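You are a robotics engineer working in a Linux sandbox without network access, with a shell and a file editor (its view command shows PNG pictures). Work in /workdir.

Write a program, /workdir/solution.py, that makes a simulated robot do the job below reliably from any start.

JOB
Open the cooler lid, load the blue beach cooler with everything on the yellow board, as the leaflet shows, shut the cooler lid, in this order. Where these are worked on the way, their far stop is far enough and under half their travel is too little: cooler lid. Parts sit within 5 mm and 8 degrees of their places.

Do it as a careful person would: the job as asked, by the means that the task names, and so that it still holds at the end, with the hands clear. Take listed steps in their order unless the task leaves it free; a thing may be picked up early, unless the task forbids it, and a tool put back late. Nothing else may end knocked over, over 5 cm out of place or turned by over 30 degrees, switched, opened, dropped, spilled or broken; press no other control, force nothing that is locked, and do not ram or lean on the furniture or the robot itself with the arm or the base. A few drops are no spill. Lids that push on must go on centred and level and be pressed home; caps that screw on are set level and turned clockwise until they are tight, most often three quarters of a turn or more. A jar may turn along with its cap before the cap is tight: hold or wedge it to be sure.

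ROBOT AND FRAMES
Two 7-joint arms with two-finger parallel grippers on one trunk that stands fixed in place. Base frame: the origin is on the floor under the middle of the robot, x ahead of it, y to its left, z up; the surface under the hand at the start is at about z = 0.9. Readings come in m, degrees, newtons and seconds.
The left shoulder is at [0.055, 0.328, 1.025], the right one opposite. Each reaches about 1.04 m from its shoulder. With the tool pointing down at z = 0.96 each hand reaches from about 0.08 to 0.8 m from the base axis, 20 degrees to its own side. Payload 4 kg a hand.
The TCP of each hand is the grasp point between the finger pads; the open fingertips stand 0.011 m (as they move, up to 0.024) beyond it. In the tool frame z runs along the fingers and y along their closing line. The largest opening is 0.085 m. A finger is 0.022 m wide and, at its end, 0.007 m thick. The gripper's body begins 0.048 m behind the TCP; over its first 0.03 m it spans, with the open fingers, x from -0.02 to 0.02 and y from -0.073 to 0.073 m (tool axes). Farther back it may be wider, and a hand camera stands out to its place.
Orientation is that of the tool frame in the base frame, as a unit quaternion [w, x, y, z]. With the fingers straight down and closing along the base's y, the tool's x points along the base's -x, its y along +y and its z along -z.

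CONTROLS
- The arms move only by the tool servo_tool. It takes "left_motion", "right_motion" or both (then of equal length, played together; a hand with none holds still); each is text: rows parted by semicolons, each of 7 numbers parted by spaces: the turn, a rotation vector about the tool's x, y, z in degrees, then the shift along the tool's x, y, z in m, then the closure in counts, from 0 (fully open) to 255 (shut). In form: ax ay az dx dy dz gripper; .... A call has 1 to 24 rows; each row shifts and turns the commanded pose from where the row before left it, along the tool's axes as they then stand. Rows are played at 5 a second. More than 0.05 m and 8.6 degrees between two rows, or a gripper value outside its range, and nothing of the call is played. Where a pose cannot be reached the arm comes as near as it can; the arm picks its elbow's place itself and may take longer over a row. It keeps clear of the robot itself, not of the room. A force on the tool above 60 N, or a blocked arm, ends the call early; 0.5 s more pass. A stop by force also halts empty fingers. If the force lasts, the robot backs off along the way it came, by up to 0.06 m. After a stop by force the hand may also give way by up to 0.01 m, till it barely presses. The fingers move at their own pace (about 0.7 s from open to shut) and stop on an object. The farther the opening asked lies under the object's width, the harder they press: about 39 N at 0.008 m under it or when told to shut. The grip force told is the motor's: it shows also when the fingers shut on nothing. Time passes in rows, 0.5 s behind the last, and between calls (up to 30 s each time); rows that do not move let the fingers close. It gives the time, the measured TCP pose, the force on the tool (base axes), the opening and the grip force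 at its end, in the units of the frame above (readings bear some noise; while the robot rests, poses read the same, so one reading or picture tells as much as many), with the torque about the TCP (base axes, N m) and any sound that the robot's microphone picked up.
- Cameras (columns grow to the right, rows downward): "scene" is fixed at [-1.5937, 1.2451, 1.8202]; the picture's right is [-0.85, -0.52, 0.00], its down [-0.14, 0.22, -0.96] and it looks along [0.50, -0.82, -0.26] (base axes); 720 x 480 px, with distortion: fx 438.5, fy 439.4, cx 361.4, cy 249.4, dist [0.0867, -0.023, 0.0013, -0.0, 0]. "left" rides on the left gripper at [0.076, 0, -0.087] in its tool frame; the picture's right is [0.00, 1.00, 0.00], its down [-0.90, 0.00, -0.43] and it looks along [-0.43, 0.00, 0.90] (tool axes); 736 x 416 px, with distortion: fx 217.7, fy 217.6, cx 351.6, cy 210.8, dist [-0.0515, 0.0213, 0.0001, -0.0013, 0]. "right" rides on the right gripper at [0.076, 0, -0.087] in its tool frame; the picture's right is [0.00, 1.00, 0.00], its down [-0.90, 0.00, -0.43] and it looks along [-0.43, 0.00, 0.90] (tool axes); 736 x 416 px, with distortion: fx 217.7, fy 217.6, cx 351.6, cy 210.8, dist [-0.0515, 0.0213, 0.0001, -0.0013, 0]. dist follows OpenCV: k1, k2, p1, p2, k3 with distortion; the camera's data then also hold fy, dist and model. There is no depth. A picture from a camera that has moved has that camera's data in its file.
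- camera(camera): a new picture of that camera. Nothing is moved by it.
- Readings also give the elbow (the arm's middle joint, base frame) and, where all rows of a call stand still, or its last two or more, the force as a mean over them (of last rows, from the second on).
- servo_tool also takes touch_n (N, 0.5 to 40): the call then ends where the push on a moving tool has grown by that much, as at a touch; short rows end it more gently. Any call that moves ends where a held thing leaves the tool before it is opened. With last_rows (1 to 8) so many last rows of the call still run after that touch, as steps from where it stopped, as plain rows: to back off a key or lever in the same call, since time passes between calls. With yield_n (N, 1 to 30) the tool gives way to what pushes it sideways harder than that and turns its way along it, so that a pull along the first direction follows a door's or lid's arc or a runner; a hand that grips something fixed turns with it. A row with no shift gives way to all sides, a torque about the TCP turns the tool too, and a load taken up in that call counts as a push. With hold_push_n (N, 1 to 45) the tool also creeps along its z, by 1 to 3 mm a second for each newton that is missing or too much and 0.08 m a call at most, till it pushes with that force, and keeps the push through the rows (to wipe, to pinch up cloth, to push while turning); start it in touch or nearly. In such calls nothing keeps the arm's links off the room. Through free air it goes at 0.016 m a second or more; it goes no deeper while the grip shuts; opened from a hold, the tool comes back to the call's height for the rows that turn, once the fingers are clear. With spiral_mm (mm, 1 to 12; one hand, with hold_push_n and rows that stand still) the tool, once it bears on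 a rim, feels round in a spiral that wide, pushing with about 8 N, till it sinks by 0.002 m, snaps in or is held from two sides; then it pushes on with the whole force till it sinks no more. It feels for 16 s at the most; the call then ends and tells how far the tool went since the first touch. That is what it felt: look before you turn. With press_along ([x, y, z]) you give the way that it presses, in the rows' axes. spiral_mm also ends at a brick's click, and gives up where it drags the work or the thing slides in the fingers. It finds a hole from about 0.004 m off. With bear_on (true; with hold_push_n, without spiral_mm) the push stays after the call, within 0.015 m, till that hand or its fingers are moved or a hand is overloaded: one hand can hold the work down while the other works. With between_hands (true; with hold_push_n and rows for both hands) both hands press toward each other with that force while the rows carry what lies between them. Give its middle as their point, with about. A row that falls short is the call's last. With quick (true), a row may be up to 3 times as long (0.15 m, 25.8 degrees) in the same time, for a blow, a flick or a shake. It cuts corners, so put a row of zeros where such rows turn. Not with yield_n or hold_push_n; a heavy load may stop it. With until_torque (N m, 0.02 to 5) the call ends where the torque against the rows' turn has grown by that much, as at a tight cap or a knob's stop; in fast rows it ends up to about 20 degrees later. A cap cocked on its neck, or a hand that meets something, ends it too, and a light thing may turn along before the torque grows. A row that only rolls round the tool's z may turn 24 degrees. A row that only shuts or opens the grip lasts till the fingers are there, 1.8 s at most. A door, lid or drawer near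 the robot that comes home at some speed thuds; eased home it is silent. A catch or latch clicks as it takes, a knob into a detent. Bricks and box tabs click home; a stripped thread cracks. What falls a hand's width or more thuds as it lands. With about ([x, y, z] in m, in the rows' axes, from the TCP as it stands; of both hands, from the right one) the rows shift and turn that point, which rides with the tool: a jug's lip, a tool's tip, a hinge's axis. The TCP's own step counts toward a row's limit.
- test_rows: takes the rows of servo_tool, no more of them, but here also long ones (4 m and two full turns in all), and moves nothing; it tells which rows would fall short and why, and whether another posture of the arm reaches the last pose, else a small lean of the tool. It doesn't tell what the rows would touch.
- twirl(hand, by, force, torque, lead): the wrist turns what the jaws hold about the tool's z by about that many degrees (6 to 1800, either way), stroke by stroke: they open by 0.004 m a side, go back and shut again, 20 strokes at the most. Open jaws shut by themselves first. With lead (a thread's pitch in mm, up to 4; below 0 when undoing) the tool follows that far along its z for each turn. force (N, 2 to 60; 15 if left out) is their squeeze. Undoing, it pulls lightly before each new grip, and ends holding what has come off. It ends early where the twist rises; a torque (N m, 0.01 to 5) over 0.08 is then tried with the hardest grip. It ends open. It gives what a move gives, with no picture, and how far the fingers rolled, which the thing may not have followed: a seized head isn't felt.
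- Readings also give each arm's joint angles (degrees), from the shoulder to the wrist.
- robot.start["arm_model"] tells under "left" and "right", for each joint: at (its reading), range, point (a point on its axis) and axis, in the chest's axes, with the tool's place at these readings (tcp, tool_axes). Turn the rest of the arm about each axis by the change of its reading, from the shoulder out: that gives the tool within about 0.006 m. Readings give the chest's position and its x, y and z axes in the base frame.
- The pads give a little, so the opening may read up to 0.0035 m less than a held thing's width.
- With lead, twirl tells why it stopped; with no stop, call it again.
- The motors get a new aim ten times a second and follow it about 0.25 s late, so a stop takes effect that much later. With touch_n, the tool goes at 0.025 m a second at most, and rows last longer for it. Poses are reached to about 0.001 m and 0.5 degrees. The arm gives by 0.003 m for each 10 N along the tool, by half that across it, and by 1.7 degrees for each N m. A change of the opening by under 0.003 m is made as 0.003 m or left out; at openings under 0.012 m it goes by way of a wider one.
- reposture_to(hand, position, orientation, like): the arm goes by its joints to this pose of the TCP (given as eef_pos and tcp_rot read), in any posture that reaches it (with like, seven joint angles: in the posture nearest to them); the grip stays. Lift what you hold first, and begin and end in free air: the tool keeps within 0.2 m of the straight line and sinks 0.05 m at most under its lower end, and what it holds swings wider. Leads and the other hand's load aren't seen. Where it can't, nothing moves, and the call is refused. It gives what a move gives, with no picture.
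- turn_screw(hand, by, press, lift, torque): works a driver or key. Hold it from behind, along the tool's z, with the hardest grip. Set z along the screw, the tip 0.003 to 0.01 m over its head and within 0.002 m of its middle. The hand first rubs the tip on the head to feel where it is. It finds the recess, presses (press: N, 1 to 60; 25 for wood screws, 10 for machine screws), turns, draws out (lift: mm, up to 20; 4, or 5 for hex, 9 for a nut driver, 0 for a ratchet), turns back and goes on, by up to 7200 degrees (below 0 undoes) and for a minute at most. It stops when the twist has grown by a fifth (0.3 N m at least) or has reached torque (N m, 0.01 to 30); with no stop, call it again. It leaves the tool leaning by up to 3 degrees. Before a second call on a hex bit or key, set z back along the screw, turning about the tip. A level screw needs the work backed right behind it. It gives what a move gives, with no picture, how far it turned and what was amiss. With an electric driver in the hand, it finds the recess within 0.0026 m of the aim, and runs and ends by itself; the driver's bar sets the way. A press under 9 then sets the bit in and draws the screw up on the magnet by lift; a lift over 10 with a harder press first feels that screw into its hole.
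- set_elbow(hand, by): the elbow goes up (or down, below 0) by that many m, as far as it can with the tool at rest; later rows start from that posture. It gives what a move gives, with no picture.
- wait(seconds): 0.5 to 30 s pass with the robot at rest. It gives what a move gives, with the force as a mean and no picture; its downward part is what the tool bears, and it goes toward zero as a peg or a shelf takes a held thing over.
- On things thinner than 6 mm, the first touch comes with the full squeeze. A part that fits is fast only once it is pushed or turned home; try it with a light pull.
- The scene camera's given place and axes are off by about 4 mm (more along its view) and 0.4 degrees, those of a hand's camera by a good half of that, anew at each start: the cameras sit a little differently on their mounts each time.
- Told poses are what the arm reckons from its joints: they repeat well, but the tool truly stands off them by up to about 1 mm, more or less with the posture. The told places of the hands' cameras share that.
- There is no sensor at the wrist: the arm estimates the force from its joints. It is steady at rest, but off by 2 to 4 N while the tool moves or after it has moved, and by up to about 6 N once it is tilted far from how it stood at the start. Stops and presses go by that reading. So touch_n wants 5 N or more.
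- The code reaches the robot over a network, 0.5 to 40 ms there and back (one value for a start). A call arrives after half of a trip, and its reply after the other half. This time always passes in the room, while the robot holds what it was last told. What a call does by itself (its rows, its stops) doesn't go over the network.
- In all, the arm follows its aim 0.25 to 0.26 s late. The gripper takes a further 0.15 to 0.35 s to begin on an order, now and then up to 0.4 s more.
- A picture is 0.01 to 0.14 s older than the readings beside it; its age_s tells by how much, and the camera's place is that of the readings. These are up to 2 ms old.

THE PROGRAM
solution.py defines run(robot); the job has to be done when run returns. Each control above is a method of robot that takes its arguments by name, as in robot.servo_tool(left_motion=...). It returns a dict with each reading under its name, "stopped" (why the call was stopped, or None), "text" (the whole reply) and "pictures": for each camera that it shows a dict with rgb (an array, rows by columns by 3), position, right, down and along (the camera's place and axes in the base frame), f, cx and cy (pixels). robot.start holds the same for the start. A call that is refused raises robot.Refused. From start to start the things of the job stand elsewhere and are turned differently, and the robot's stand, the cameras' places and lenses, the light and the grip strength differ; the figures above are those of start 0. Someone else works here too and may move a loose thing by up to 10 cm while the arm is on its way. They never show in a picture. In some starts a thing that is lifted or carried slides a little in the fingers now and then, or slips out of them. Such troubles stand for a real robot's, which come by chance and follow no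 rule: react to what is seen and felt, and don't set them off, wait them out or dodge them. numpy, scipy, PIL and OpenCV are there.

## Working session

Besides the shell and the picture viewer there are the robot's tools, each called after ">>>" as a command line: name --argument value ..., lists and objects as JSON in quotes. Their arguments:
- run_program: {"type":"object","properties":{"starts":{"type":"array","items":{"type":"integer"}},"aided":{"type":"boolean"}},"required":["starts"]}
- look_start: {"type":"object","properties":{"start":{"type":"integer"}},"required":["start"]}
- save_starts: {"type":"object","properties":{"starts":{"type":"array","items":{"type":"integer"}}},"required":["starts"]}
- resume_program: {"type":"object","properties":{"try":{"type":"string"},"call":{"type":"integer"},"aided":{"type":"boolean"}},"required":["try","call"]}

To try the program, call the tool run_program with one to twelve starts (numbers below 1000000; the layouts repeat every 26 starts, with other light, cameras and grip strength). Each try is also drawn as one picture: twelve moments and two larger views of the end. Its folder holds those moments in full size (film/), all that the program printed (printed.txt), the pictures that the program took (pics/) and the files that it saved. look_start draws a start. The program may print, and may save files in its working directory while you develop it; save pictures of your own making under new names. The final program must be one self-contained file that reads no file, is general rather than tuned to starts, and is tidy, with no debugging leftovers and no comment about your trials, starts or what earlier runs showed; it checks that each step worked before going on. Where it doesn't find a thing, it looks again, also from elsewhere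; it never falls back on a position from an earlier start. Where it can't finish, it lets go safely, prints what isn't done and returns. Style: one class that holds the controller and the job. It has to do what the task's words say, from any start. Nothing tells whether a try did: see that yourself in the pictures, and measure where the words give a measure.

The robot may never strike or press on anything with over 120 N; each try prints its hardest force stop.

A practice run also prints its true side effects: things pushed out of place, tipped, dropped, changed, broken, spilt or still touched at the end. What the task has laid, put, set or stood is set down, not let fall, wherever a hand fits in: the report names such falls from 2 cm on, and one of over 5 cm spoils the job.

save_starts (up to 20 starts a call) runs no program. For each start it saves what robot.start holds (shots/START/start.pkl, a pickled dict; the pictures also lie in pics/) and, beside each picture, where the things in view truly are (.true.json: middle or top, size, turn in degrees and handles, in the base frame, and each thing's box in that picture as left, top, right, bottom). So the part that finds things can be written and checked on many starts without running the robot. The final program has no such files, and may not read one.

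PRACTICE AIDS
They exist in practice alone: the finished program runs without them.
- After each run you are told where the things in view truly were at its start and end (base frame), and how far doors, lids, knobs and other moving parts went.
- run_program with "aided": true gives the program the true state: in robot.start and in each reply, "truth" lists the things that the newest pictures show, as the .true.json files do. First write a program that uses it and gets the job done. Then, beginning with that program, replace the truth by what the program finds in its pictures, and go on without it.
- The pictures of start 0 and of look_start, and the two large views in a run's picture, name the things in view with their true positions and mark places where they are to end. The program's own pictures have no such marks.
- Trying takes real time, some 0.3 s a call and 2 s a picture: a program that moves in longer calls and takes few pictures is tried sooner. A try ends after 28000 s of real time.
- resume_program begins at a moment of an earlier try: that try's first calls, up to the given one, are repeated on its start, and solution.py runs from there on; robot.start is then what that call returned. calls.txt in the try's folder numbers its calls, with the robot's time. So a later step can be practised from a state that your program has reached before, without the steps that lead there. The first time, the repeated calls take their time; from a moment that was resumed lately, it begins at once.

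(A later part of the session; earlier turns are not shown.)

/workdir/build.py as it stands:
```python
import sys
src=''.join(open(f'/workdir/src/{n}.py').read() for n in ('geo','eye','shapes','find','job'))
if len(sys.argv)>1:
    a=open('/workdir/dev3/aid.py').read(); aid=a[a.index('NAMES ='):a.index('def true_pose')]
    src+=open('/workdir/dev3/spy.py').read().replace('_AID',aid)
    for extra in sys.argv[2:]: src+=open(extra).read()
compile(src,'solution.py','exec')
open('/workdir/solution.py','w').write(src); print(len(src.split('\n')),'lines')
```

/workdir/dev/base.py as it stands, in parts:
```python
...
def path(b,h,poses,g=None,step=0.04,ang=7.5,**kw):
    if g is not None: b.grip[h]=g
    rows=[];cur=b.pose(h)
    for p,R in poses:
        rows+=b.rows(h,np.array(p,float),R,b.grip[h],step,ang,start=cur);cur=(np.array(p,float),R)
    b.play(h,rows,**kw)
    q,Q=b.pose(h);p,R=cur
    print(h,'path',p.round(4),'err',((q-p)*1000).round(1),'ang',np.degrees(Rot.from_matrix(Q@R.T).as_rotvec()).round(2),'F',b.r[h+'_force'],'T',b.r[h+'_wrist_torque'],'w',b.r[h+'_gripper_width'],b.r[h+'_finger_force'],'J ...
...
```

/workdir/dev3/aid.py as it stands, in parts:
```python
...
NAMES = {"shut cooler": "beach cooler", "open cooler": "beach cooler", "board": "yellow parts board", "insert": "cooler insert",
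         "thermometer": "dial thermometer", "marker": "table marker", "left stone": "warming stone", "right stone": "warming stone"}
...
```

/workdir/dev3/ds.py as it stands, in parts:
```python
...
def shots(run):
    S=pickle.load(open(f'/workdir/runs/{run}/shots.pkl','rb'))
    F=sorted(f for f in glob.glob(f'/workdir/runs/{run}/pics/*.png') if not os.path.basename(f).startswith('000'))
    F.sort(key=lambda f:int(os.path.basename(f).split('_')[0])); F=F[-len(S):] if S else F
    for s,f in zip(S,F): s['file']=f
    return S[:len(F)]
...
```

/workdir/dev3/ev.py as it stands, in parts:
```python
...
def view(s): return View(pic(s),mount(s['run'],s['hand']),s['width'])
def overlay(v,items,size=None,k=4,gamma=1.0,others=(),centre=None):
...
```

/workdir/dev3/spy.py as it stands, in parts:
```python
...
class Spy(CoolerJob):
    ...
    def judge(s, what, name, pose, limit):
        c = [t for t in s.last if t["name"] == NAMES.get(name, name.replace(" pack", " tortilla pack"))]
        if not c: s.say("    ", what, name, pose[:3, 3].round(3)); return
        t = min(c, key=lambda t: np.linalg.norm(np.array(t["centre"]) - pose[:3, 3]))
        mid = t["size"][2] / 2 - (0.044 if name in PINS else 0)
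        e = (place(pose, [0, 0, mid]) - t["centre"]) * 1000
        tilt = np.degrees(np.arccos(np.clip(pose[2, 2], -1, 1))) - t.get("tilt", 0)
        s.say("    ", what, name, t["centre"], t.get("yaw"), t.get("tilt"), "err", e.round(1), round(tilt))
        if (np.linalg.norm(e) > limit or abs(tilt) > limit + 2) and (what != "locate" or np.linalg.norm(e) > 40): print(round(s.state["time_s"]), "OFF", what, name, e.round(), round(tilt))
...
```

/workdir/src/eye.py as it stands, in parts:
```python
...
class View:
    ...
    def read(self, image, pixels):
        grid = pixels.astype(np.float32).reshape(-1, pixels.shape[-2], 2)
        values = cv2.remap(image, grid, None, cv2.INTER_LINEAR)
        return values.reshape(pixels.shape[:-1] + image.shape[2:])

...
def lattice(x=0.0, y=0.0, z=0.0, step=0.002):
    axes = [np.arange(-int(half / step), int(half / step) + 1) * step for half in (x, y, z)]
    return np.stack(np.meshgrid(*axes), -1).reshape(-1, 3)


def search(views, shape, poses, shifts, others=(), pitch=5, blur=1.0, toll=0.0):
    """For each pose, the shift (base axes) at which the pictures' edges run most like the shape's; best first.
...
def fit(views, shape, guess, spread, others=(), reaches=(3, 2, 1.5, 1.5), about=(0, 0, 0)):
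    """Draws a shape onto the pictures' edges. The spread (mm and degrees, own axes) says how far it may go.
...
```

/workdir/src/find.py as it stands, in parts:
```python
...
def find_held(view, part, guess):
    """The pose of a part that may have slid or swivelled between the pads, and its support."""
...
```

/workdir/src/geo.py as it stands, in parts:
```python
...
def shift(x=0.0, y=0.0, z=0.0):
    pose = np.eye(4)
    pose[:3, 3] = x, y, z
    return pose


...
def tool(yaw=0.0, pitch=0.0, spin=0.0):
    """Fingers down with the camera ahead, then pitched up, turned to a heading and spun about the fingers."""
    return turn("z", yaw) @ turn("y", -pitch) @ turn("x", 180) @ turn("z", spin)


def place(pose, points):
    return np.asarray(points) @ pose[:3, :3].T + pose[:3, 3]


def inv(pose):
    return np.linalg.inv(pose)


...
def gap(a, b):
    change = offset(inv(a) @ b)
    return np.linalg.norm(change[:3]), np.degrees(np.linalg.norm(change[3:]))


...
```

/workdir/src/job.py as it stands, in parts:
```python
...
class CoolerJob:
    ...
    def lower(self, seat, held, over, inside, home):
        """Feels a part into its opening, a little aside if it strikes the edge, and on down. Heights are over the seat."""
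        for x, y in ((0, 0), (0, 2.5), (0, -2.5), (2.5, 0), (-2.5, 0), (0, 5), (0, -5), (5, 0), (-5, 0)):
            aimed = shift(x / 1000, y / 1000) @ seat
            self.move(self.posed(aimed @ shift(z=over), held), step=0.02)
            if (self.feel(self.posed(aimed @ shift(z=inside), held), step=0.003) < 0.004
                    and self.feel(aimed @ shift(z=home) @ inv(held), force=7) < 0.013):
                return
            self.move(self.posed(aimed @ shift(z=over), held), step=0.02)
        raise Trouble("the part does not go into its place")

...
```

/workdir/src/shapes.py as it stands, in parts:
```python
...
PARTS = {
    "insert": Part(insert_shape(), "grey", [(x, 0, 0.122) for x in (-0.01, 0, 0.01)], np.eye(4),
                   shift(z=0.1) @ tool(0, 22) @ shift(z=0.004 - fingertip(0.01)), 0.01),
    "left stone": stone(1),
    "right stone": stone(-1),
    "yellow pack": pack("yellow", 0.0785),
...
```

```bash
cd /workdir; cat > dev3/_a.py <<'E'
exec(open('/workdir/dev3/ev.py').read())
ims=[]
for i,name in((38,'green pack'),(42,'red pack'),(34,'blue pack')):
    s=shots('041_start67')[i]; s['run']='041_start67'; v=view(s); part=PARTS[name]; print(s['tag'],s['name'])
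    guess=v.tool@inv(part.hold)
    t=[t for t in s['truth'] if name.split()[0] in t['name'] and 'pack' in t['name']][0]
    print('true mid in tool',place(inv(v.tool),t['centre'])-place(inv(part.hold),[0,0,0.053]))
    for z in range(-8,34,2):
        r=search([v],part.shape,[v.tool@shift(z=z/1000)@inv(part.hold)],lattice(0.012,0,0,0.001)@v.tool[:3,:3].T,pitch=3,blur=0.8)[0]
        print(z,round(r[0],2),round((inv(v.tool)@r[1]@part.hold)[0,3]*1000),end=' | ')
    p,sup=find_held(v,part,guess); print(sup)
    ims.append(overlay(v,[(part.shape,p)],size=(220,300),k=2,centre=(352,230)))
cv2.imwrite('v/a.png',np.hstack(ims))
E
python3 dev3/_a.py
```

```text
aim<aim green pack
true mid in tool [-0.0067 -0.0006  0.0053]
-8 0.23 -12 | -6 0.28 -4 | -4 0.32 -4 | -2 0.37 -5 | 0 0.35 -7 | 2 0.39 -5 | 4 0.46 -6 | 6 0.45 -7 | 8 0.41 -7 | 10 0.4 -7 | 12 0.4 -7 | 14 0.38 -7 | 16 0.36 -2 | 18 0.35 -3 | 20 0.32 -3 | 22 0.3 -9 | 24 0.28 -9 | 26 0.27 -9 | 28 0.27 -10 | 30 0.26 -4 | 32 0.25 -5 | 0.800560586572757
aim<aim red pack
true mid in tool [-0.02   -0.0004  0.0178]
-8 0.18 2 | -6 0.13 -10 | -4 0.13 -10 | -2 0.19 -8 | 0 0.22 -10 | 2 0.25 -11 | 4 0.28 -11 | 6 0.26 -12 | 8 0.26 -10 | 10 0.31 -12 | 12 0.31 -12 | 14 0.28 -12 | 16 0.3 -12 | 18 0.32 -12 | 20 0.33 -12 | 22 0.34 -12 | 24 0.34 -12 | 26 0.32 -12 | 28 0.32 -12 | 30 0.32 -12 | 32 0.31 -12 | 0.43948926544884737
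aim<aim blue pack
true mid in tool [-0.004  -0.0001  0.004 ]
-8 0.24 -12 | -6 0.25 -8 | -4 0.33 -7 | -2 0.37 -8 | 0 0.38 -8 | 2 0.43 -4 | 4 0.46 -4 | 6 0.41 -5 | 8 0.39 -4 | 10 0.39 -5 | 12 0.37 -2 | 14 0.35 -2 | 16 0.34 -2 | 18 0.33 -2 | 20 0.31 -3 | 22 0.3 -3 | 24 0.29 -3 | 26 0.29 -3 | 28 0.28 -1 | 30 0.28 -4 | 32 0.28 -4 | 0.7802335515982408
```

View /workdir/v/a.png

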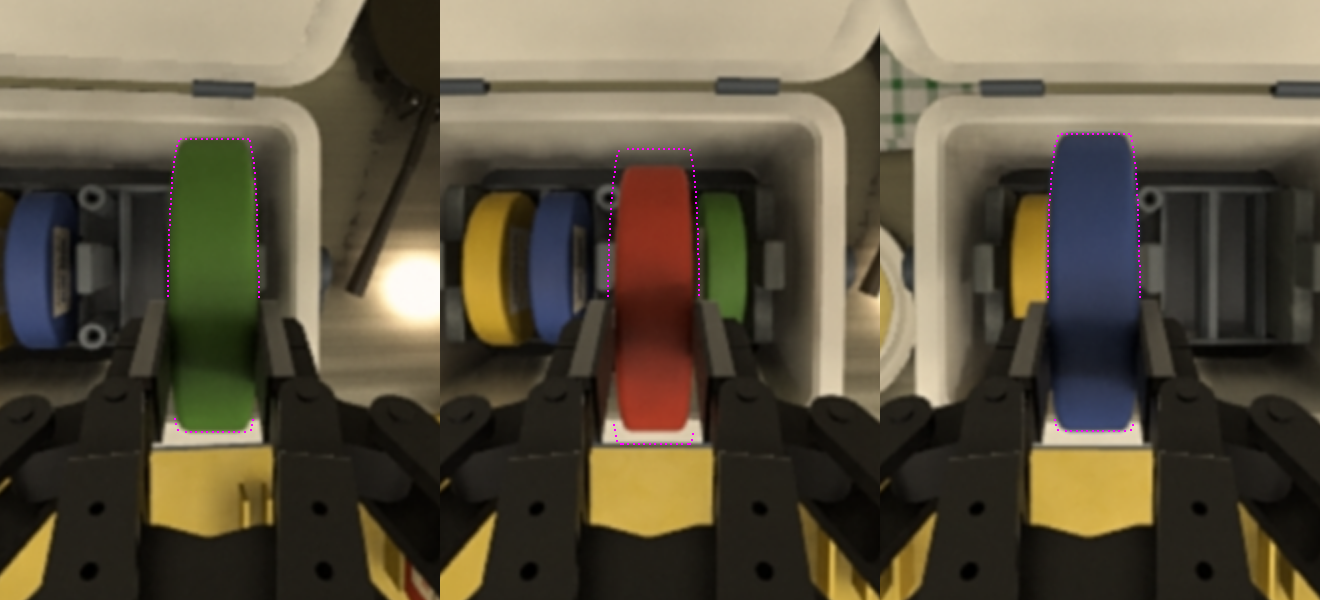

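```bash
cd /workdir; cat > dev3/_a.py <<'E'
exec(open('/workdir/dev3/ev.py').read())
for run in sorted(glob.glob('/workdir/runs/041_*')+glob.glob('/workdir/runs/033_*')):
  run=os.path.basename(run); out=[]
  for i,s in enumerate(shots(run)):
    if s['tag']!='aim<aim' or 'pack' not in s['name']: continue
    s['run']=run; name=s['name']; v=view(s); part=PARTS[name]
    guess=v.tool@inv(part.hold)
    t=[t for t in s['truth'] if name.split()[0] in t['name'] and 'pack' in t['name']][0]
    tr=place(inv(v.tool),t['centre'])-place(inv(part.hold),[0,0,0.053])
    p,sup=find_held(v,part,guess); es=place(inv(v.tool)@p,[0,0,0.053])-place(inv(part.hold),[0,0,0.053])
    out.append(f"{name[:3]} {np.round(tr[[0,2]]*1000).astype(int)} {np.round(es[[0,2]]*1000).astype(int)} {sup:.2f}")
  print(run,*out,sep=' | ')
E
python3 dev3/_a.py; grep -A1 "held .* pack" runs/041_start67/log.txt | cut -c1-150
```

```text
033_start26 | yel [-1  0] [-1  0] 0.80 | blu [-1  1] [1 0] 0.71 | gre [-1  1] [0 0] 0.80 | red [-2  0] [-1 -1] 0.80
033_start52 | yel [1 0] [0 0] 0.86 | blu [1 1] [1 0] 0.75 | gre [0 0] [ 0 -1] 0.81 | red [1 0] [ 1 -1] 0.78
033_start55 | yel [-2  0] [-1  0] 0.80 | blu [-2  0] [-1  0] 0.78 | gre [-2  0] [-1 -1] 0.78 | red [-1 -2] [ 0 -2] 0.84
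033_start58 | yel [-3 -1] [-1  0] 0.82 | blu [-1 -1] [ 1 -1] 0.72 | gre [-2 -1] [0 0] 0.77 | red [-1 -1] [ 0 -2] 0.76
033_start61 | yel [-3  0] [-2 -1] 0.76 | blu [-2  2] [-1  1] 0.81 | gre [-2  1] [-1  0] 0.80 | red [-2  2] [-1 -1] 0.83
033_start64 | yel [0 0] [0 0] 0.82 | blu [0 0] [ 0 -1] 0.79 | gre [-1  0] [0 0] 0.79 | red [-1 -1] [-1 -1] 0.77
041_start40 | yel [-3  0] [-3  0] 0.79 | blu [-4  1] [-3  0] 0.76 | gre [-3  0] [-1 -2] 0.78 | red [-3 -2] [-1 -2] 0.78
041_start44 | yel [-4 -1] [-2 -1] 0.86 | blu [-5  1] [-4  0] 0.77 | gre [-4 -1] [-2 -2] 0.78 | red [-3  0] [-1 -1] 0.78
041_start50 | yel [-1 -1] [ 0 -2] 0.80 | blu [-1  0] [ 0 -1] 0.72 | gre [-2  1] [-1  0] 0.83 | red [-2  0] [ 0 -1] 0.77
041_start53 | yel [-2  0] [-1  2] 0.77 | blu [-1  1] [ 0 -1] 0.75 | gre [-1  1] [1 0] 0.81 | red [-5  4] [-5  3] 0.80
041_start54 | yel [-1  1] [0 0] 0.84 | blu [1 0] [ 1 -1] 0.77 | gre [-1  1] [-1  0] 0.80 | red [0 0] [0 0] 0.82
041_start60 | yel [0 1] [0 0] 0.84 | blu [1 0] [ 0 -2] 0.71 | gre [1 1] [ 1 -1] 0.76 | red [1 1] [0 0] 0.79
041_start61 | yel [-4  1] [-3  0] 0.74 | blu [-2  0] [-1 -1] 0.79 | gre [-2  0] [-1 -1] 0.75 | red [-3  0] [ 0 -2] 0.77
041_start67 | yel [ 0 -1] [ 0 -2] 0.85 | blu [-4  4] [-4  3] 0.78 | gre [-7  5] [-6  5] 0.80 | red [-20  18] [-9  2] 0.44 | red [-5  3] [-4  2] 0.79
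 218.9      held yellow pack [0.606, -0.131, 1.155] -90.0 6 err [ 0.4 -0.3  0.6] 0
 218.9      slide [-0.9 -0.6  0.7  0.   0.3 -0.3]
--
 248.3      held blue pack [0.605, -0.167, 1.147] -90.0 3 err [0.2 0.1 1.4] -2
 248.3      slide [-2.   0.4 -3.8  0.  -0.2  0.2]
--
 276.2      held green pack [0.602, -0.276, 1.146] -90.0 8 err [ 3.3 -0.7  8.5] -2
 276.2      slide [-0.8 -0.2  0.2  0.  -0.1 -0. ]
--
 365.7      held red pack [0.603, -0.239, 1.148] -90.0 3 err [0.1 0.6 1.3] -3
 365.7      slide [-1.8 -0.3 -3.2 -0.  -0.1 -0.1]
```

```bash
cd /workdir; cat > dev3/_a.py <<'E'
exec(open('/workdir/dev3/ev.py').read())
def new(view, part, guess, k):
    shifts = lattice(0.009, 0, 0.012, 0.001) @ view.tool[:3, :3].T
    closing = np.abs(guess[:3, :3].T @ view.tool[:3, 1])
    spread = np.r_[1.5 - 1.1 * closing, 0.4 + 2 * closing]
    F=[fit([view], part.shape, search([view], part.shape, [guess], shifts, pitch=3, blur=0.8, toll=toll)[0][1], spread, about=place(inv(guess), view.tool[:3, 3])) for toll in (10,0)]
    return [F[0],F[1]]+[max(F,key=lambda f:f[1]-kk*gap(f[0],guess)[0]) for kk in k]
rng=np.random.default_rng(0); R={}
for run in sorted(glob.glob('/workdir/runs/041_*')+glob.glob('/workdir/runs/033_*')):
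  run=os.path.basename(run); out=[]
  for i,s in enumerate(shots(run)):
    if s['tag']!='aim<aim' or PARTS[s['name']].head: continue
    s['run']=run; name=s['name']; v=view(s); part=PARTS[name]; nom=v.tool@inv(part.hold)
    c=[t for t in s['truth'] if t['name']==NAMES.get(name,name.replace(' pack',' tortilla pack'))]
    t=min(c,key=lambda t:np.linalg.norm(np.array(t['centre'])-nom[:3,3])); mid=[0,0,t['size'][2]/2]
    true=shift(*(np.array(t['centre'])-place(nom,mid)))@nom
    if gap(true,nom)[0]>0.015: continue
    for sl in (0,0.004,0.007,0.010):
        g=shift(z=sl)@true if sl else nom
        for m,(p,sup) in enumerate(new(v,part,g,(0,3,6))):
            R.setdefault((name.split()[-1],sl,m),[]).append(np.linalg.norm(place(p,mid)-t['centre'])*1000)
for n in('insert','stone','pack'):
  for sl in (0,0.004,0.007,0.010): print(n,sl,*[f"{np.mean(R[n,sl,m]):.1f}/{np.max(R[n,sl,m]):.1f}/{(np.array(R[n,sl,m])>3.5).sum()}" for m in range(5)],len(R[n,sl,0]))
E
python3 dev3/_a.py
```

```text
insert 0 1.3/2.0/0 1.3/2.0/0 1.3/2.0/0 1.3/2.0/0 1.3/2.0/0 14
insert 0.004 1.4/3.1/0 1.3/2.2/0 1.3/2.8/0 1.3/2.8/0 1.3/2.8/0 14
insert 0.007 1.4/3.1/0 1.3/2.2/0 1.3/2.9/0 1.3/2.9/0 1.3/2.9/0 14
insert 0.01 1.3/2.8/0 1.3/2.2/0 1.3/2.8/0 1.3/2.8/0 1.3/2.8/0 14
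stone 0 1.7/5.2/2 4.7/13.2/14 4.2/13.2/11 2.8/8.8/8 2.5/8.8/6 28
stone 0.004 2.3/6.3/6 4.6/10.2/16 3.9/10.2/15 3.1/8.4/12 2.8/6.3/10 28
stone 0.007 3.2/8.5/11 4.7/7.1/22 4.0/8.5/17 3.6/8.5/14 3.5/8.5/13 28
stone 0.01 4.9/12.0/15 3.7/5.7/17 3.9/9.2/17 3.8/9.4/15 4.4/12.0/15 28
pack 0 1.6/3.0/0 1.7/4.2/2 1.7/3.9/1 1.7/3.9/1 1.7/3.9/1 56
pack 0.004 2.6/6.8/16 4.0/15.0/22 2.8/15.0/14 2.8/15.0/14 2.7/15.0/14 56
pack 0.007 3.6/9.0/24 4.5/19.2/26 4.1/19.2/19 4.0/19.2/19 3.8/18.8/20 56
pack 0.01 4.9/12.1/30 5.0/21.2/21 5.3/21.2/23 5.2/21.2/23 5.3/21.2/23 56
```

```bash
cd /workdir; sed -i 's/@ inv(held), force=7) < 0.013)/@ inv(held), force=7) < 0.016)/' src/job.py; grep -n "force=7" src/job.py; python3 build.py spy
```

```text
365:                    and self.feel(aimed @ shift(z=home) @ inv(held), force=7) < 0.016):
1407 lines
```

>>> run_program --starts '[86,92,81,82,83,85,88,89,91]' --aided true

```text
start 86: the program ran to its end; ended at 597 s after 336 calls; force stops 0; side effects: none; picture: runs/043_start86/film.png
truly, at the start (base frame, m): cooler lid middle [0.653, -0.205, 1.078], turned to -0.0 degrees (shut 0.0, open 108.0); cooler insert middle [0.383, -0.144, 0.973], turned -89.0 degrees; warming stone middle [0.379, 0.036, 0.965], turned -89.0 degrees; warming stone middle [0.387, -0.324, 0.965], turned -89.0 degrees; yellow tortilla pack middle [0.389, -0.399, 0.965], turned -89.0 degrees; blue tortilla pack middle [0.376, 0.19, 0.965], turned -89.0 degrees; red tortilla pack middle [0.391, -0.479, 0.965], turned -89.0 degrees; green tortilla pack middle [0.378, 0.11, 0.965], turned -89.0 degrees; dial thermometer middle [0.38, -0.581, 0.928], turned -60.0 degrees; table marker middle [0.463, 0.293, 0.918], turned 14.0 degrees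; cooler handle middle [0.557, -0.205, 1.0], turned to 112.0 degrees (shut 112.0, open 0.0); dial middle [0.59, 0.34, 0.948], turned to 0.0 degrees (shut 0.0, open 355.0); yellow parts board middle [0.383, -0.144, 0.922], turned -89.0 degrees; kitchen timer middle [0.59, 0.34, 0.917], turned -100.0 degrees; beach cooler middle [0.655, -0.205, 0.982], turned -90.0 degrees; middle drawer middle [0.419, -0.318, 0.754], slid to 0.0 (shut 0.0, open 0.38)
truly, at the end (base frame, m): cooler lid middle [0.655, -0.201, 1.078], turned to -0.0 degrees (shut 0.0, open 108.0); table marker middle [0.609, -0.198, 1.009], turned 89.0 degrees
truly, parts that move: cooler lid turns from 0 (shut) to 108 (open) degrees: -0 at the start, -0 to 108 on the way, -0 at the end; cooler handle turns from 112 (shut) to 0 (open) degrees: 112 at the start, 112 to 112 on the way, 112 at the end; dial turns from 0 (shut) to 355 (open) degrees: 0 at the start, 0 to 0 on the way, 0 at the end; middle drawer slides from 0 (shut) to 380 (open) mm: 0 at the start, 0 to 0 on the way, 0 at the end; press lever turns from 0 (shut) to 183 (open) degrees: 183 at the start, 183 to 183 on the way, 183 at the end; left drawer slides from 0 (shut) to 380 (open) mm: 0 at the start, 0 to 0 on the way, 0 at the end; kitchen scale tare button slides from 0 (shut) to 2 (open) mm: -0 at the start, -0 to -0 on the way, -0 at the end; right drawer slides from 0 (shut) to 380 (open) mm: 0 at the start, 0 to 0 on the way, 0 at the end
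marker: the part slipped out of the fingers
   at 458 shot 53 load_pin>move>play>play
The cooler is loaded and shut.
597

start 92: the program ran to its end; ended at 543 s after 319 calls; force stops 0; side effects: none; picture: runs/043_start92/film.png
truly, at the start (base frame, m): cooler lid middle [0.603, -0.205, 1.078], turned to -0.0 degrees (shut 0.0, open 108.0); cooler insert middle [0.333, -0.151, 0.973], turned -89.0 degrees; warming stone middle [0.332, 0.029, 0.965], turned -89.0 degrees; warming stone middle [0.335, -0.331, 0.965], turned -89.0 degrees; yellow tortilla pack middle [0.336, -0.406, 0.965], turned -89.0 degrees; blue tortilla pack middle [0.33, 0.184, 0.965], turned -89.0 degrees; red tortilla pack middle [0.337, -0.486, 0.965], turned -89.0 degrees; green tortilla pack middle [0.331, 0.104, 0.965], turned -89.0 degrees; dial thermometer middle [0.243, -0.59, 0.916], turned -101.0 degrees; table marker middle [0.417, 0.161, 0.918], turned 7.0 degrees; cooler handle middle [0.507, -0.205, 1.0], turned to 112.0 degrees (shut 112.0, open 0.0); dial middle [0.54, 0.34, 0.948], turned to 0.0 degrees (shut 0.0, open 355.0); kitchen timer middle [0.54, 0.34, 0.917], turned -100.0 degrees; yellow parts board middle [0.333, -0.151, 0.922], turned -89.0 degrees; beach cooler middle [0.605, -0.205, 0.982], turned -90.0 degrees; press lever middle [0.659, -0.459, 0.939], turned to 183.0 degrees (shut 0.0, open 183.0)
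truly, at the end (base frame, m): cooler lid middle [0.608, -0.207, 1.078], turned to -0.0 degrees (shut 0.0, open 108.0); cooler insert middle [0.612, -0.206, 0.979], turned -90.0 degrees; warming stone middle [0.613, -0.316, 0.991], turned -90.0 degrees; yellow tortilla pack middle [0.614, -0.127, 0.991], turned -90.0 degrees; blue tortilla pack middle [0.612, -0.172, 0.991], turned -90.0 degrees; red tortilla pack middle [0.61, -0.242, 0.991], turned -90.0 degrees; green tortilla pack middle [0.608, -0.285, 0.991], turned -90.0 degrees; dial thermometer middle [0.66, -0.207, 1.002], turned -87.0 degrees; table marker middle [0.563, -0.206, 1.009], turned 90.0 degrees
truly, parts that move: cooler lid turns from 0 (shut) to 108 (open) degrees: -0 at the start, -0 to 108 on the way, -0 at the end; cooler handle turns from 112 (shut) to 0 (open) degrees: 112 at the start, 112 to 112 on the way, 112 at the end; dial turns from 0 (shut) to 355 (open) degrees: 0 at the start, 0 to 0 on the way, 0 at the end; press lever turns from 0 (shut) to 183 (open) degrees: 183 at the start, 183 to 183 on the way, 183 at the end; middle drawer slides from 0 (shut) to 380 (open) mm: 0 at the start, 0 to 0 on the way, 0 at the end; left drawer slides from 0 (shut) to 380 (open) mm: 0 at the start, 0 to 0 on the way, 0 at the end; right drawer slides from 0 (shut) to 380 (open) mm: 0 at the start, 0 to 0 on the way, 0 at the end; kitchen scale tare button slides from 0 (shut) to 2 (open) mm: -0 at the start, -0 to -0 on the way, -0 at the end
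secure the thermometer: the thermometer lay where the right hand could not get at it
   at 64 shot 8 lay_out
marker: the part slipped out of the fingers
   at 444 shot 55 load_pin>lay_out>feel>play>play
The cooler is loaded and shut.
543

start 81: the program ran to its end; ended at 746 s after 410 calls; force stops 0; side effects: none; picture: runs/043_start81/film.png
truly, at the start (base frame, m): cooler lid middle [0.703, -0.255, 1.078], turned to -0.0 degrees (shut 0.0, open 108.0); cooler insert middle [0.437, -0.173, 0.973], turned -90.0 degrees; warming stone middle [0.436, 0.007, 0.965], turned -90.0 degrees; warming stone middle [0.439, -0.353, 0.965], turned -90.0 degrees; yellow tortilla pack middle [0.439, -0.428, 0.965], turned -90.0 degrees; blue tortilla pack middle [0.435, 0.162, 0.965], turned -90.0 degrees; red tortilla pack middle [0.44, -0.508, 0.965], turned -90.0 degrees; green tortilla pack middle [0.436, 0.082, 0.965], turned -90.0 degrees; dial thermometer middle [0.345, -0.439, 0.928], turned -152.0 degrees; table marker middle [0.371, 0.205, 0.918], turned -46.0 degrees; cooler handle middle [0.607, -0.255, 1.0], turned to 112.0 degrees (shut 112.0, open 0.0); yellow parts board middle [0.437, -0.173, 0.922], turned -90.0 degrees; dial middle [0.64, 0.29, 0.948], turned to 0.0 degrees (shut 0.0, open 355.0); kitchen timer middle [0.64, 0.29, 0.917], turned -100.0 degrees; beach cooler middle [0.705, -0.255, 0.982], turned -90.0 degrees; middle drawer middle [0.469, -0.368, 0.754], slid to 0.0 (shut 0.0, open 0.38)
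truly, at the end (base frame, m): cooler lid middle [0.892, -0.255, 1.166], turned to 108.0 degrees (shut 0.0, open 108.0); cooler insert middle [0.74, -0.255, 0.979], turned -90.0 degrees; warming stone middle [0.739, -0.145, 0.991], turned -90.0 degrees; warming stone middle [0.737, -0.365, 0.991], turned -91.0 degrees; yellow tortilla pack middle [0.742, -0.176, 0.991], turned -90.0 degrees; blue tortilla pack middle [0.737, -0.221, 0.991], turned -90.0 degrees; red tortilla pack middle [0.742, -0.289, 0.991], turned -90.0 degrees; green tortilla pack middle [0.741, -0.334, 0.991], turned -90.0 degrees; dial thermometer middle [0.788, -0.255, 1.002], turned -90.0 degrees; table marker middle [0.691, -0.255, 1.009], turned -91.0 degrees
truly, parts that move: cooler lid turns from 0 (shut) to 108 (open) degrees: -0 at the start, -0 to 108 on the way, 108 at the end; cooler handle turns from 112 (shut) to 0 (open) degrees: 112 at the start, 112 to 112 on the way, 112 at the end; dial turns from 0 (shut) to 355 (open) degrees: 0 at the start, 0 to 0 on the way, 0 at the end; middle drawer slides from 0 (shut) to 380 (open) mm: 0 at the start, 0 to 0 on the way, 0 at the end; press lever turns from 0 (shut) to 183 (open) degrees: 183 at the start, 183 to 183 on the way, 183 at the end; right drawer slides from 0 (shut) to 380 (open) mm: 0 at the start, 0 to 0 on the way, 0 at the end; left drawer slides from 0 (shut) to 380 (open) mm: 0 at the start, 0 to 0 on the way, 0 at the end
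right stone: the part slipped out of the fingers
   at 197 shot 20 load_stone>pick>take>move>play>play
marker: the part slipped out of the fingers
   at 506 shot 58 load_pin>lay_out>move>play>play
marker: the fingers did not close on the part
   at 552 shot 62 load_pin>lay_out>take
571 OFF pin marker [  3. -11. -24.] -13
marker: the part slipped out of the fingers
   at 629 shot 69 load_pin>move>play>play
shut the lid: the fingers met the lid
   at 697 shot 76 take_lid
shut the lid: the fingers met the lid
   at 709 shot 77 take_lid
shut the lid: the fingers met the lid
   at 722 shot 78 take_lid
shut the lid: the fingers met the lid
   at 737 shot 79 take_lid
Not done: shut the lid
746

start 82: the program ran to its end; ended at 549 s after 323 calls; force stops 0; side effects: none; picture: runs/043_start82/film.png
truly, at the start (base frame, m): cooler lid middle [0.653, -0.205, 1.078], turned to -0.0 degrees (shut 0.0, open 108.0); cooler insert middle [0.379, -0.138, 0.973], turned -90.0 degrees; warming stone middle [0.378, 0.042, 0.965], turned -90.0 degrees; warming stone middle [0.38, -0.318, 0.965], turned -90.0 degrees; yellow tortilla pack middle [0.38, -0.393, 0.965], turned -90.0 degrees; blue tortilla pack middle [0.377, 0.197, 0.965], turned -90.0 degrees; red tortilla pack middle [0.38, -0.473, 0.965], turned -90.0 degrees; green tortilla pack middle [0.378, 0.117, 0.965], turned -90.0 degrees; dial thermometer middle [0.467, -0.466, 0.928], turned -175.0 degrees; table marker middle [0.286, 0.166, 0.918], turned 35.0 degrees; cooler handle middle [0.557, -0.205, 1.0], turned to 112.0 degrees (shut 112.0, open 0.0); dial middle [0.59, 0.34, 0.948], turned to 0.0 degrees (shut 0.0, open 355.0); yellow parts board middle [0.379, -0.138, 0.922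], turned -90.0 degrees; kitchen timer middle [0.59, 0.34, 0.917], turned -100.0 degrees; beach cooler middle [0.655, -0.205, 0.982], turned -90.0 degrees; middle drawer middle [0.419, -0.318, 0.754], slid to 0.0 (shut 0.0, open 0.38)
truly, at the end (base frame, m): cooler lid middle [0.654, -0.209, 1.078], turned to -0.0 degrees (shut 0.0, open 108.0); table marker middle [0.609, -0.211, 1.009], turned 90.0 degrees
truly, parts that move: cooler lid turns from 0 (shut) to 108 (open) degrees: -0 at the start, -0 to 108 on the way, -0 at the end; cooler handle turns from 112 (shut) to 0 (open) degrees: 112 at the start, 112 to 112 on the way, 112 at the end; dial turns from 0 (shut) to 355 (open) degrees: 0 at the start, 0 to 0 on the way, 0 at the end; middle drawer slides from 0 (shut) to 380 (open) mm: 0 at the start, 0 to 0 on the way, 0 at the end; press lever turns from 0 (shut) to 183 (open) degrees: 183 at the start, 183 to 183 on the way, 183 at the end; left drawer slides from 0 (shut) to 380 (open) mm: 0 at the start, 0 to 0 on the way, 0 at the end
insert: the part slipped out of the fingers
   at 78 shot 9 load_insert>pick>take>move>play>play
The cooler is loaded and shut.
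549

start 83: the program ran to its end; ended at 545 s after 306 calls; force stops 0; side effects: none; picture: runs/043_start83/film.png
truly, at the start (base frame, m): cooler lid middle [0.653, -0.055, 1.078], turned to -0.0 degrees (shut 0.0, open 108.0); cooler insert middle [0.395, -0.018, 0.973], turned 88.0 degrees; warming stone middle [0.383, 0.177, 0.965], turned -90.0 degrees; warming stone middle [0.38, -0.183, 0.965], turned -90.0 degrees; yellow tortilla pack middle [0.38, -0.258, 0.965], turned -90.0 degrees; blue tortilla pack middle [0.384, 0.332, 0.965], turned -90.0 degrees; red tortilla pack middle [0.379, -0.338, 0.965], turned -90.0 degrees; green tortilla pack middle [0.383, 0.252, 0.965], turned -90.0 degrees; dial thermometer middle [0.434, -0.411, 0.928], turned 15.0 degrees; table marker middle [0.318, 0.419, 0.918], turned 135.0 degrees; dial middle [0.59, 0.49, 0.948], turned to 0.0 degrees (shut 0.0, open 355.0); tortilla middle [0.615, 0.25, 0.906], its own corners [[0.668, 0.205, 0.906], [0.66, 0.303, 0.906], [0.561, 0.295, 0.906], [0.57, 0.196, 0.906]], 100% lying open; white plate middle [0.615, 0.25, 0.91], turned -90.0 degrees; kitchen timer middle [0.59, 0.49, 0.917], turned -100.0 degrees; cooler handle middle [0.557, -0.055, 1.0], turned to 112.0 degrees (shut 112.0, open 0.0); left drawer middle [0.419, 0.305, 0.754], slid to 0.0 (shut 0.0, open 0.38)
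truly, at the end (base frame, m): cooler lid middle [0.656, -0.056, 1.078], turned to -0.0 degrees (shut 0.0, open 108.0); table marker middle [0.612, -0.059, 1.009], turned 90.0 degrees; cooler leaflet middle [0.375, -0.69, 1.033], turned -90.0 degrees
truly, parts that move: cooler lid turns from 0 (shut) to 108 (open) degrees: -0 at the start, -0 to 108 on the way, -0 at the end; dial turns from 0 (shut) to 355 (open) degrees: 0 at the start, 0 to 0 on the way, 0 at the end; cooler handle turns from 112 (shut) to 0 (open) degrees: 112 at the start, 112 to 112 on the way, 112 at the end; left drawer slides from 0 (shut) to 380 (open) mm: 0 at the start, 0 to 0 on the way, 0 at the end; press lever turns from 0 (shut) to 183 (open) degrees: 183 at the start, 183 to 183 on the way, 183 at the end; middle drawer slides from 0 (shut) to 380 (open) mm: 0 at the start, 0 to 0 on the way, 0 at the end; right drawer slides from 0 (shut) to 380 (open) mm: 0 at the start, 0 to 0 on the way, 0 at the end
79 OFF locate thermometer [-95. 238.  -5.] -16
The cooler is loaded and shut.
545

start 85: the program ran to its end; ended at 276 s after 137 calls; force stops 0; side effects: none; picture: runs/043_start85/film.png
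truly, at the start (base frame, m): cooler lid middle [0.603, -0.055, 1.078], turned to -0.0 degrees (shut 0.0, open 108.0); cooler insert middle [0.336, -0.012, 0.973], turned -169.0 degrees; warming stone middle [0.332, 0.183, 0.965], turned -90.0 degrees; warming stone middle [0.335, -0.177, 0.965], turned -90.0 degrees; yellow tortilla pack middle [0.335, -0.252, 0.965], turned -90.0 degrees; blue tortilla pack middle [0.331, 0.338, 0.965], turned -90.0 degrees; red tortilla pack middle [0.336, -0.332, 0.965], turned -90.0 degrees; green tortilla pack middle [0.332, 0.258, 0.965], turned -90.0 degrees; dial thermometer middle [0.263, -0.43, 0.928], turned -153.0 degrees; table marker middle [0.234, 0.331, 0.923], turned -58.0 degrees; dial middle [0.54, 0.49, 0.948], turned to 0.0 degrees (shut 0.0, open 355.0); tortilla middle [0.565, 0.25, 0.906], its own corners [[0.618, 0.205, 0.906], [0.61, 0.303, 0.906], [0.511, 0.295, 0.906], [0.52, 0.196, 0.906]], 100% lying open; white plate middle [0.565, 0.25, 0.91], turned -90.0 degrees; kitchen timer middle [0.54, 0.49, 0.917], turned -100.0 degrees; cooler handle middle [0.507, -0.055, 1.0], turned to 112.0 degrees (shut 112.0, open 0.0); press lever middle [0.659, -0.309, 0.939], turned to 183.0 degrees (shut 0.0, open 183.0)
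truly, at the end (base frame, m): cooler lid middle [0.758, -0.054, 1.166], turned to 108.0 degrees (shut 0.0, open 108.0); cooler insert middle [0.606, -0.056, 0.979], turned 90.0 degrees; warming stone middle [0.605, 0.053, 0.991], turned -90.0 degrees; warming stone middle [0.335, -0.206, 0.981], turned -90.0 degrees; yellow tortilla pack middle [0.335, -0.255, 0.966], turned -90.0 degrees; blue tortilla pack middle [0.331, 0.338, 0.965], turned -90.0 degrees; red tortilla pack middle [0.336, -0.332, 0.965], turned -90.0 degrees; green tortilla pack middle [0.332, 0.258, 0.965], turned -90.0 degrees; dial thermometer middle [0.265, -0.429, 0.928], turned -153.0 degrees; cooler leaflet middle [0.325, -0.69, 1.033], turned -90.0 degrees; dial middle [0.54, 0.49, 0.948], turned to 0.0 degrees (shut 0.0, open 355.0)
truly, parts that move: cooler lid turns from 0 (shut) to 108 (open) degrees: -0 at the start, -0 to 108 on the way, 108 at the end; dial turns from 0 (shut) to 355 (open) degrees: 0 at the start, 0 to 0 on the way, 0 at the end; cooler handle turns from 112 (shut) to 0 (open) degrees: 112 at the start, 112 to 112 on the way, 112 at the end; press lever turns from 0 (shut) to 183 (open) degrees: 183 at the start, 183 to 183 on the way, 183 at the end; middle drawer slides from 0 (shut) to 380 (open) mm: 0 at the start, 0 to 0 on the way, 0 at the end; left drawer slides from 0 (shut) to 380 (open) mm: 0 at the start, 0 to 0 on the way, 0 at the end
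right stone: the part slipped out of the fingers
   at 159 shot 16 load_stone>move>play>play
right stone: the right stone is no longer where it was
   at 182 shot 20 load_stone>pick>see_standing>see_standing
right stone: the right stone is no longer where it was
   at 198 shot 24 load_stone>pick>see_standing>see_standing
right stone: the right stone is no longer where it was
   at 214 shot 28 load_stone>pick>see_standing>see_standing
right stone: the right stone was not found
   at 243 shot 32 load_stone>locate
right stone: the right stone is no longer where it was
   at 271 shot 36 load_stone>pick>see_standing>see_standing
Not done: right stone, yellow pack, blue pack, green pack, red pack, thermometer, marker, turn the dial upright, shut the lid
276

start 88: the program ran to its end; ended at 535 s after 307 calls; force stops 0; side effects: none; picture: runs/043_start88/film.png
truly, at the start (base frame, m): cooler lid middle [0.603, -0.205, 1.078], turned to -0.0 degrees (shut 0.0, open 108.0); cooler insert middle [0.341, -0.147, 0.973], turned -90.0 degrees; warming stone middle [0.342, 0.033, 0.965], turned -90.0 degrees; warming stone middle [0.339, -0.327, 0.965], turned -90.0 degrees; yellow tortilla pack middle [0.339, -0.402, 0.965], turned -90.0 degrees; blue tortilla pack middle [0.343, 0.188, 0.965], turned -90.0 degrees; red tortilla pack middle [0.338, -0.482, 0.965], turned -90.0 degrees; green tortilla pack middle [0.343, 0.108, 0.965], turned -90.0 degrees; dial thermometer middle [0.387, -0.559, 0.928], turned -62.0 degrees; table marker middle [0.42, 0.225, 0.918], turned -163.0 degrees; cooler handle middle [0.507, -0.205, 1.0], turned to 112.0 degrees (shut 112.0, open 0.0); dial middle [0.54, 0.34, 0.948], turned to 0.0 degrees (shut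 0.0, open 355.0); kitchen timer middle [0.54, 0.34, 0.917], turned -100.0 degrees; yellow parts board middle [0.341, -0.147, 0.922], turned -90.0 degrees; beach cooler middle [0.605, -0.205, 0.982], turned -90.0 degrees; press lever middle [0.659, -0.459, 0.939], turned to 183.0 degrees (shut 0.0, open 183.0)
truly, at the end (base frame, m): cooler lid middle [0.602, -0.201, 1.078], turned to -0.0 degrees (shut 0.0, open 108.0); table marker middle [0.557, -0.201, 1.009], turned 88.0 degrees
truly, parts that move: cooler lid turns from 0 (shut) to 108 (open) degrees: -0 at the start, -0 to 108 on the way, -0 at the end; cooler handle turns from 112 (shut) to 0 (open) degrees: 112 at the start, 112 to 112 on the way, 112 at the end; dial turns from 0 (shut) to 355 (open) degrees: 0 at the start, 0 to 0 on the way, 0 at the end; press lever turns from 0 (shut) to 183 (open) degrees: 183 at the start, 183 to 183 on the way, 183 at the end; middle drawer slides from 0 (shut) to 380 (open) mm: 0 at the start, 0 to 0 on the way, 0 at the end; left drawer slides from 0 (shut) to 380 (open) mm: 0 at the start, 0 to 0 on the way, 0 at the end; kitchen scale tare button slides from 0 (shut) to 2 (open) mm: -0 at the start, -0 to -0 on the way, -0 at the end; right drawer slides from 0 (shut) to 380 (open) mm: 0 at the start, 0 to 0 on the way, 0 at the end
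The cooler is loaded and shut.
535

start 89: the program ran to its end; ended at 586 s after 331 calls; force stops 0; side effects: none; picture: runs/043_start89/film.png
truly, at the start (base frame, m): cooler lid middle [0.603, -0.105, 1.078], turned to -0.0 degrees (shut 0.0, open 108.0); cooler insert middle [0.332, -0.055, 0.973], turned -90.0 degrees; warming stone middle [0.332, 0.125, 0.965], turned -90.0 degrees; warming stone middle [0.332, -0.235, 0.965], turned -90.0 degrees; yellow tortilla pack middle [0.332, -0.31, 0.965], turned -90.0 degrees; blue tortilla pack middle [0.332, 0.28, 0.965], turned -90.0 degrees; red tortilla pack middle [0.332, -0.39, 0.965], turned -90.0 degrees; green tortilla pack middle [0.332, 0.2, 0.965], turned -90.0 degrees; dial thermometer middle [0.414, -0.483, 0.928], turned 2.0 degrees; table marker middle [0.28, 0.378, 0.918], turned 78.0 degrees; dial middle [0.54, 0.44, 0.948], turned to 0.0 degrees (shut 0.0, open 355.0); kitchen timer middle [0.54, 0.44, 0.917], turned -100.0 degrees; cooler handle middle [0.507, -0.105, 1.0], turned to 112.0 degrees (shut 112.0, open 0.0); tortilla middle [0.565, 0.2, 0.906], its own corners [[0.618, 0.155, 0.906], [0.61, 0.253, 0.906], [0.511, 0.245, 0.906], [0.52, 0.146, 0.906]], 100% lying open; white plate middle [0.565, 0.2, 0.91], turned -90.0 degrees; press lever middle [0.659, -0.359, 0.939], turned to 183.0 degrees (shut 0.0, open 183.0)
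truly, at the end (base frame, m): cooler lid middle [0.606, -0.111, 1.078], turned to -0.0 degrees (shut 0.0, open 108.0); table marker middle [0.562, -0.115, 1.009], turned 92.0 degrees; cooler leaflet middle [0.325, -0.74, 1.033], turned -90.0 degrees; dial middle [0.54, 0.44, 0.948], turned to 0.0 degrees (shut 0.0, open 355.0)
truly, parts that move: cooler lid turns from 0 (shut) to 108 (open) degrees: -0 at the start, -0 to 108 on the way, -0 at the end; dial turns from 0 (shut) to 355 (open) degrees: 0 at the start, 0 to 0 on the way, 0 at the end; cooler handle turns from 112 (shut) to 0 (open) degrees: 112 at the start, 112 to 112 on the way, 112 at the end; press lever turns from 0 (shut) to 183 (open) degrees: 183 at the start, 183 to 183 on the way, 183 at the end; middle drawer slides from 0 (shut) to 380 (open) mm: 0 at the start, 0 to 0 on the way, 0 at the end; left drawer slides from 0 (shut) to 380 (open) mm: 0 at the start, 0 to 0 on the way, 0 at the end; right drawer slides from 0 (shut) to 380 (open) mm: 0 at the start, 0 to 0 on the way, 0 at the end
78 OFF locate thermometer [-161.  -50.   -0.] 0
82 OFF pin thermometer [-170.  -49.    8.] 20
secure the thermometer: the thermometer lay where the right hand could not get at it
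   at 82 shot 8 lay_out
The cooler is loaded and shut.
586

start 91: the program ran to its end; ended at 572 s after 310 calls; force stops 0; side effects: none; picture: runs/043_start91/film.png
truly, at the start (base frame, m): cooler lid middle [0.603, -0.105, 1.078], turned to -0.0 degrees (shut 0.0, open 108.0); cooler insert middle [0.324, -0.047, 0.973], turned -90.0 degrees; warming stone middle [0.325, 0.133, 0.965], turned -90.0 degrees; warming stone middle [0.323, -0.227, 0.965], turned -90.0 degrees; yellow tortilla pack middle [0.323, -0.302, 0.965], turned -90.0 degrees; blue tortilla pack middle [0.326, 0.288, 0.965], turned -90.0 degrees; red tortilla pack middle [0.323, -0.382, 0.965], turned -90.0 degrees; green tortilla pack middle [0.325, 0.208, 0.965], turned -90.0 degrees; dial thermometer middle [0.37, -0.46, 0.928], turned 62.0 degrees; table marker middle [0.413, 0.363, 0.918], turned -124.0 degrees; dial middle [0.54, 0.44, 0.948], turned to 0.0 degrees (shut 0.0, open 355.0); kitchen timer middle [0.54, 0.44, 0.917], turned -100.0 degrees; cooler handle middle [0.507, -0.105, 1.0], turned to 112.0 degrees (shut 112.0, open 0.0); tortilla middle [0.565, 0.2, 0.906], its own corners [[0.618, 0.155, 0.906], [0.61, 0.253, 0.906], [0.511, 0.245, 0.906], [0.52, 0.146, 0.906]], 100% lying open; white plate middle [0.565, 0.2, 0.91], turned -90.0 degrees; press lever middle [0.659, -0.359, 0.939], turned to 183.0 degrees (shut 0.0, open 183.0)
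truly, at the end (base frame, m): cooler lid middle [0.603, -0.102, 1.078], turned to -0.0 degrees (shut 0.0, open 108.0); table marker middle [0.556, -0.103, 1.009], turned 90.0 degrees; cooler leaflet middle [0.325, -0.74, 1.033], turned -90.0 degrees; dial middle [0.54, 0.44, 0.948], turned to 0.0 degrees (shut 0.0, open 355.0)
truly, parts that move: cooler lid turns from 0 (shut) to 108 (open) degrees: -0 at the start, -0 to 108 on the way, -0 at the end; dial turns from 0 (shut) to 355 (open) degrees: 0 at the start, 0 to 0 on the way, 0 at the end; cooler handle turns from 112 (shut) to 0 (open) degrees: 112 at the start, 112 to 112 on the way, 112 at the end; press lever turns from 0 (shut) to 183 (open) degrees: 183 at the start, 183 to 183 on the way, 183 at the end; middle drawer slides from 0 (shut) to 380 (open) mm: 0 at the start, 0 to 0 on the way, 0 at the end; left drawer slides from 0 (shut) to 380 (open) mm: 0 at the start, 0 to 0 on the way, 0 at the end; right drawer slides from 0 (shut) to 380 (open) mm: 0 at the start, 0 to 0 on the way, 0 at the end; kitchen scale tare button slides from 0 (shut) to 2 (open) mm: -0 at the start, -0 to -0 on the way, -0 at the end
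The cooler is loaded and shut.
572
```

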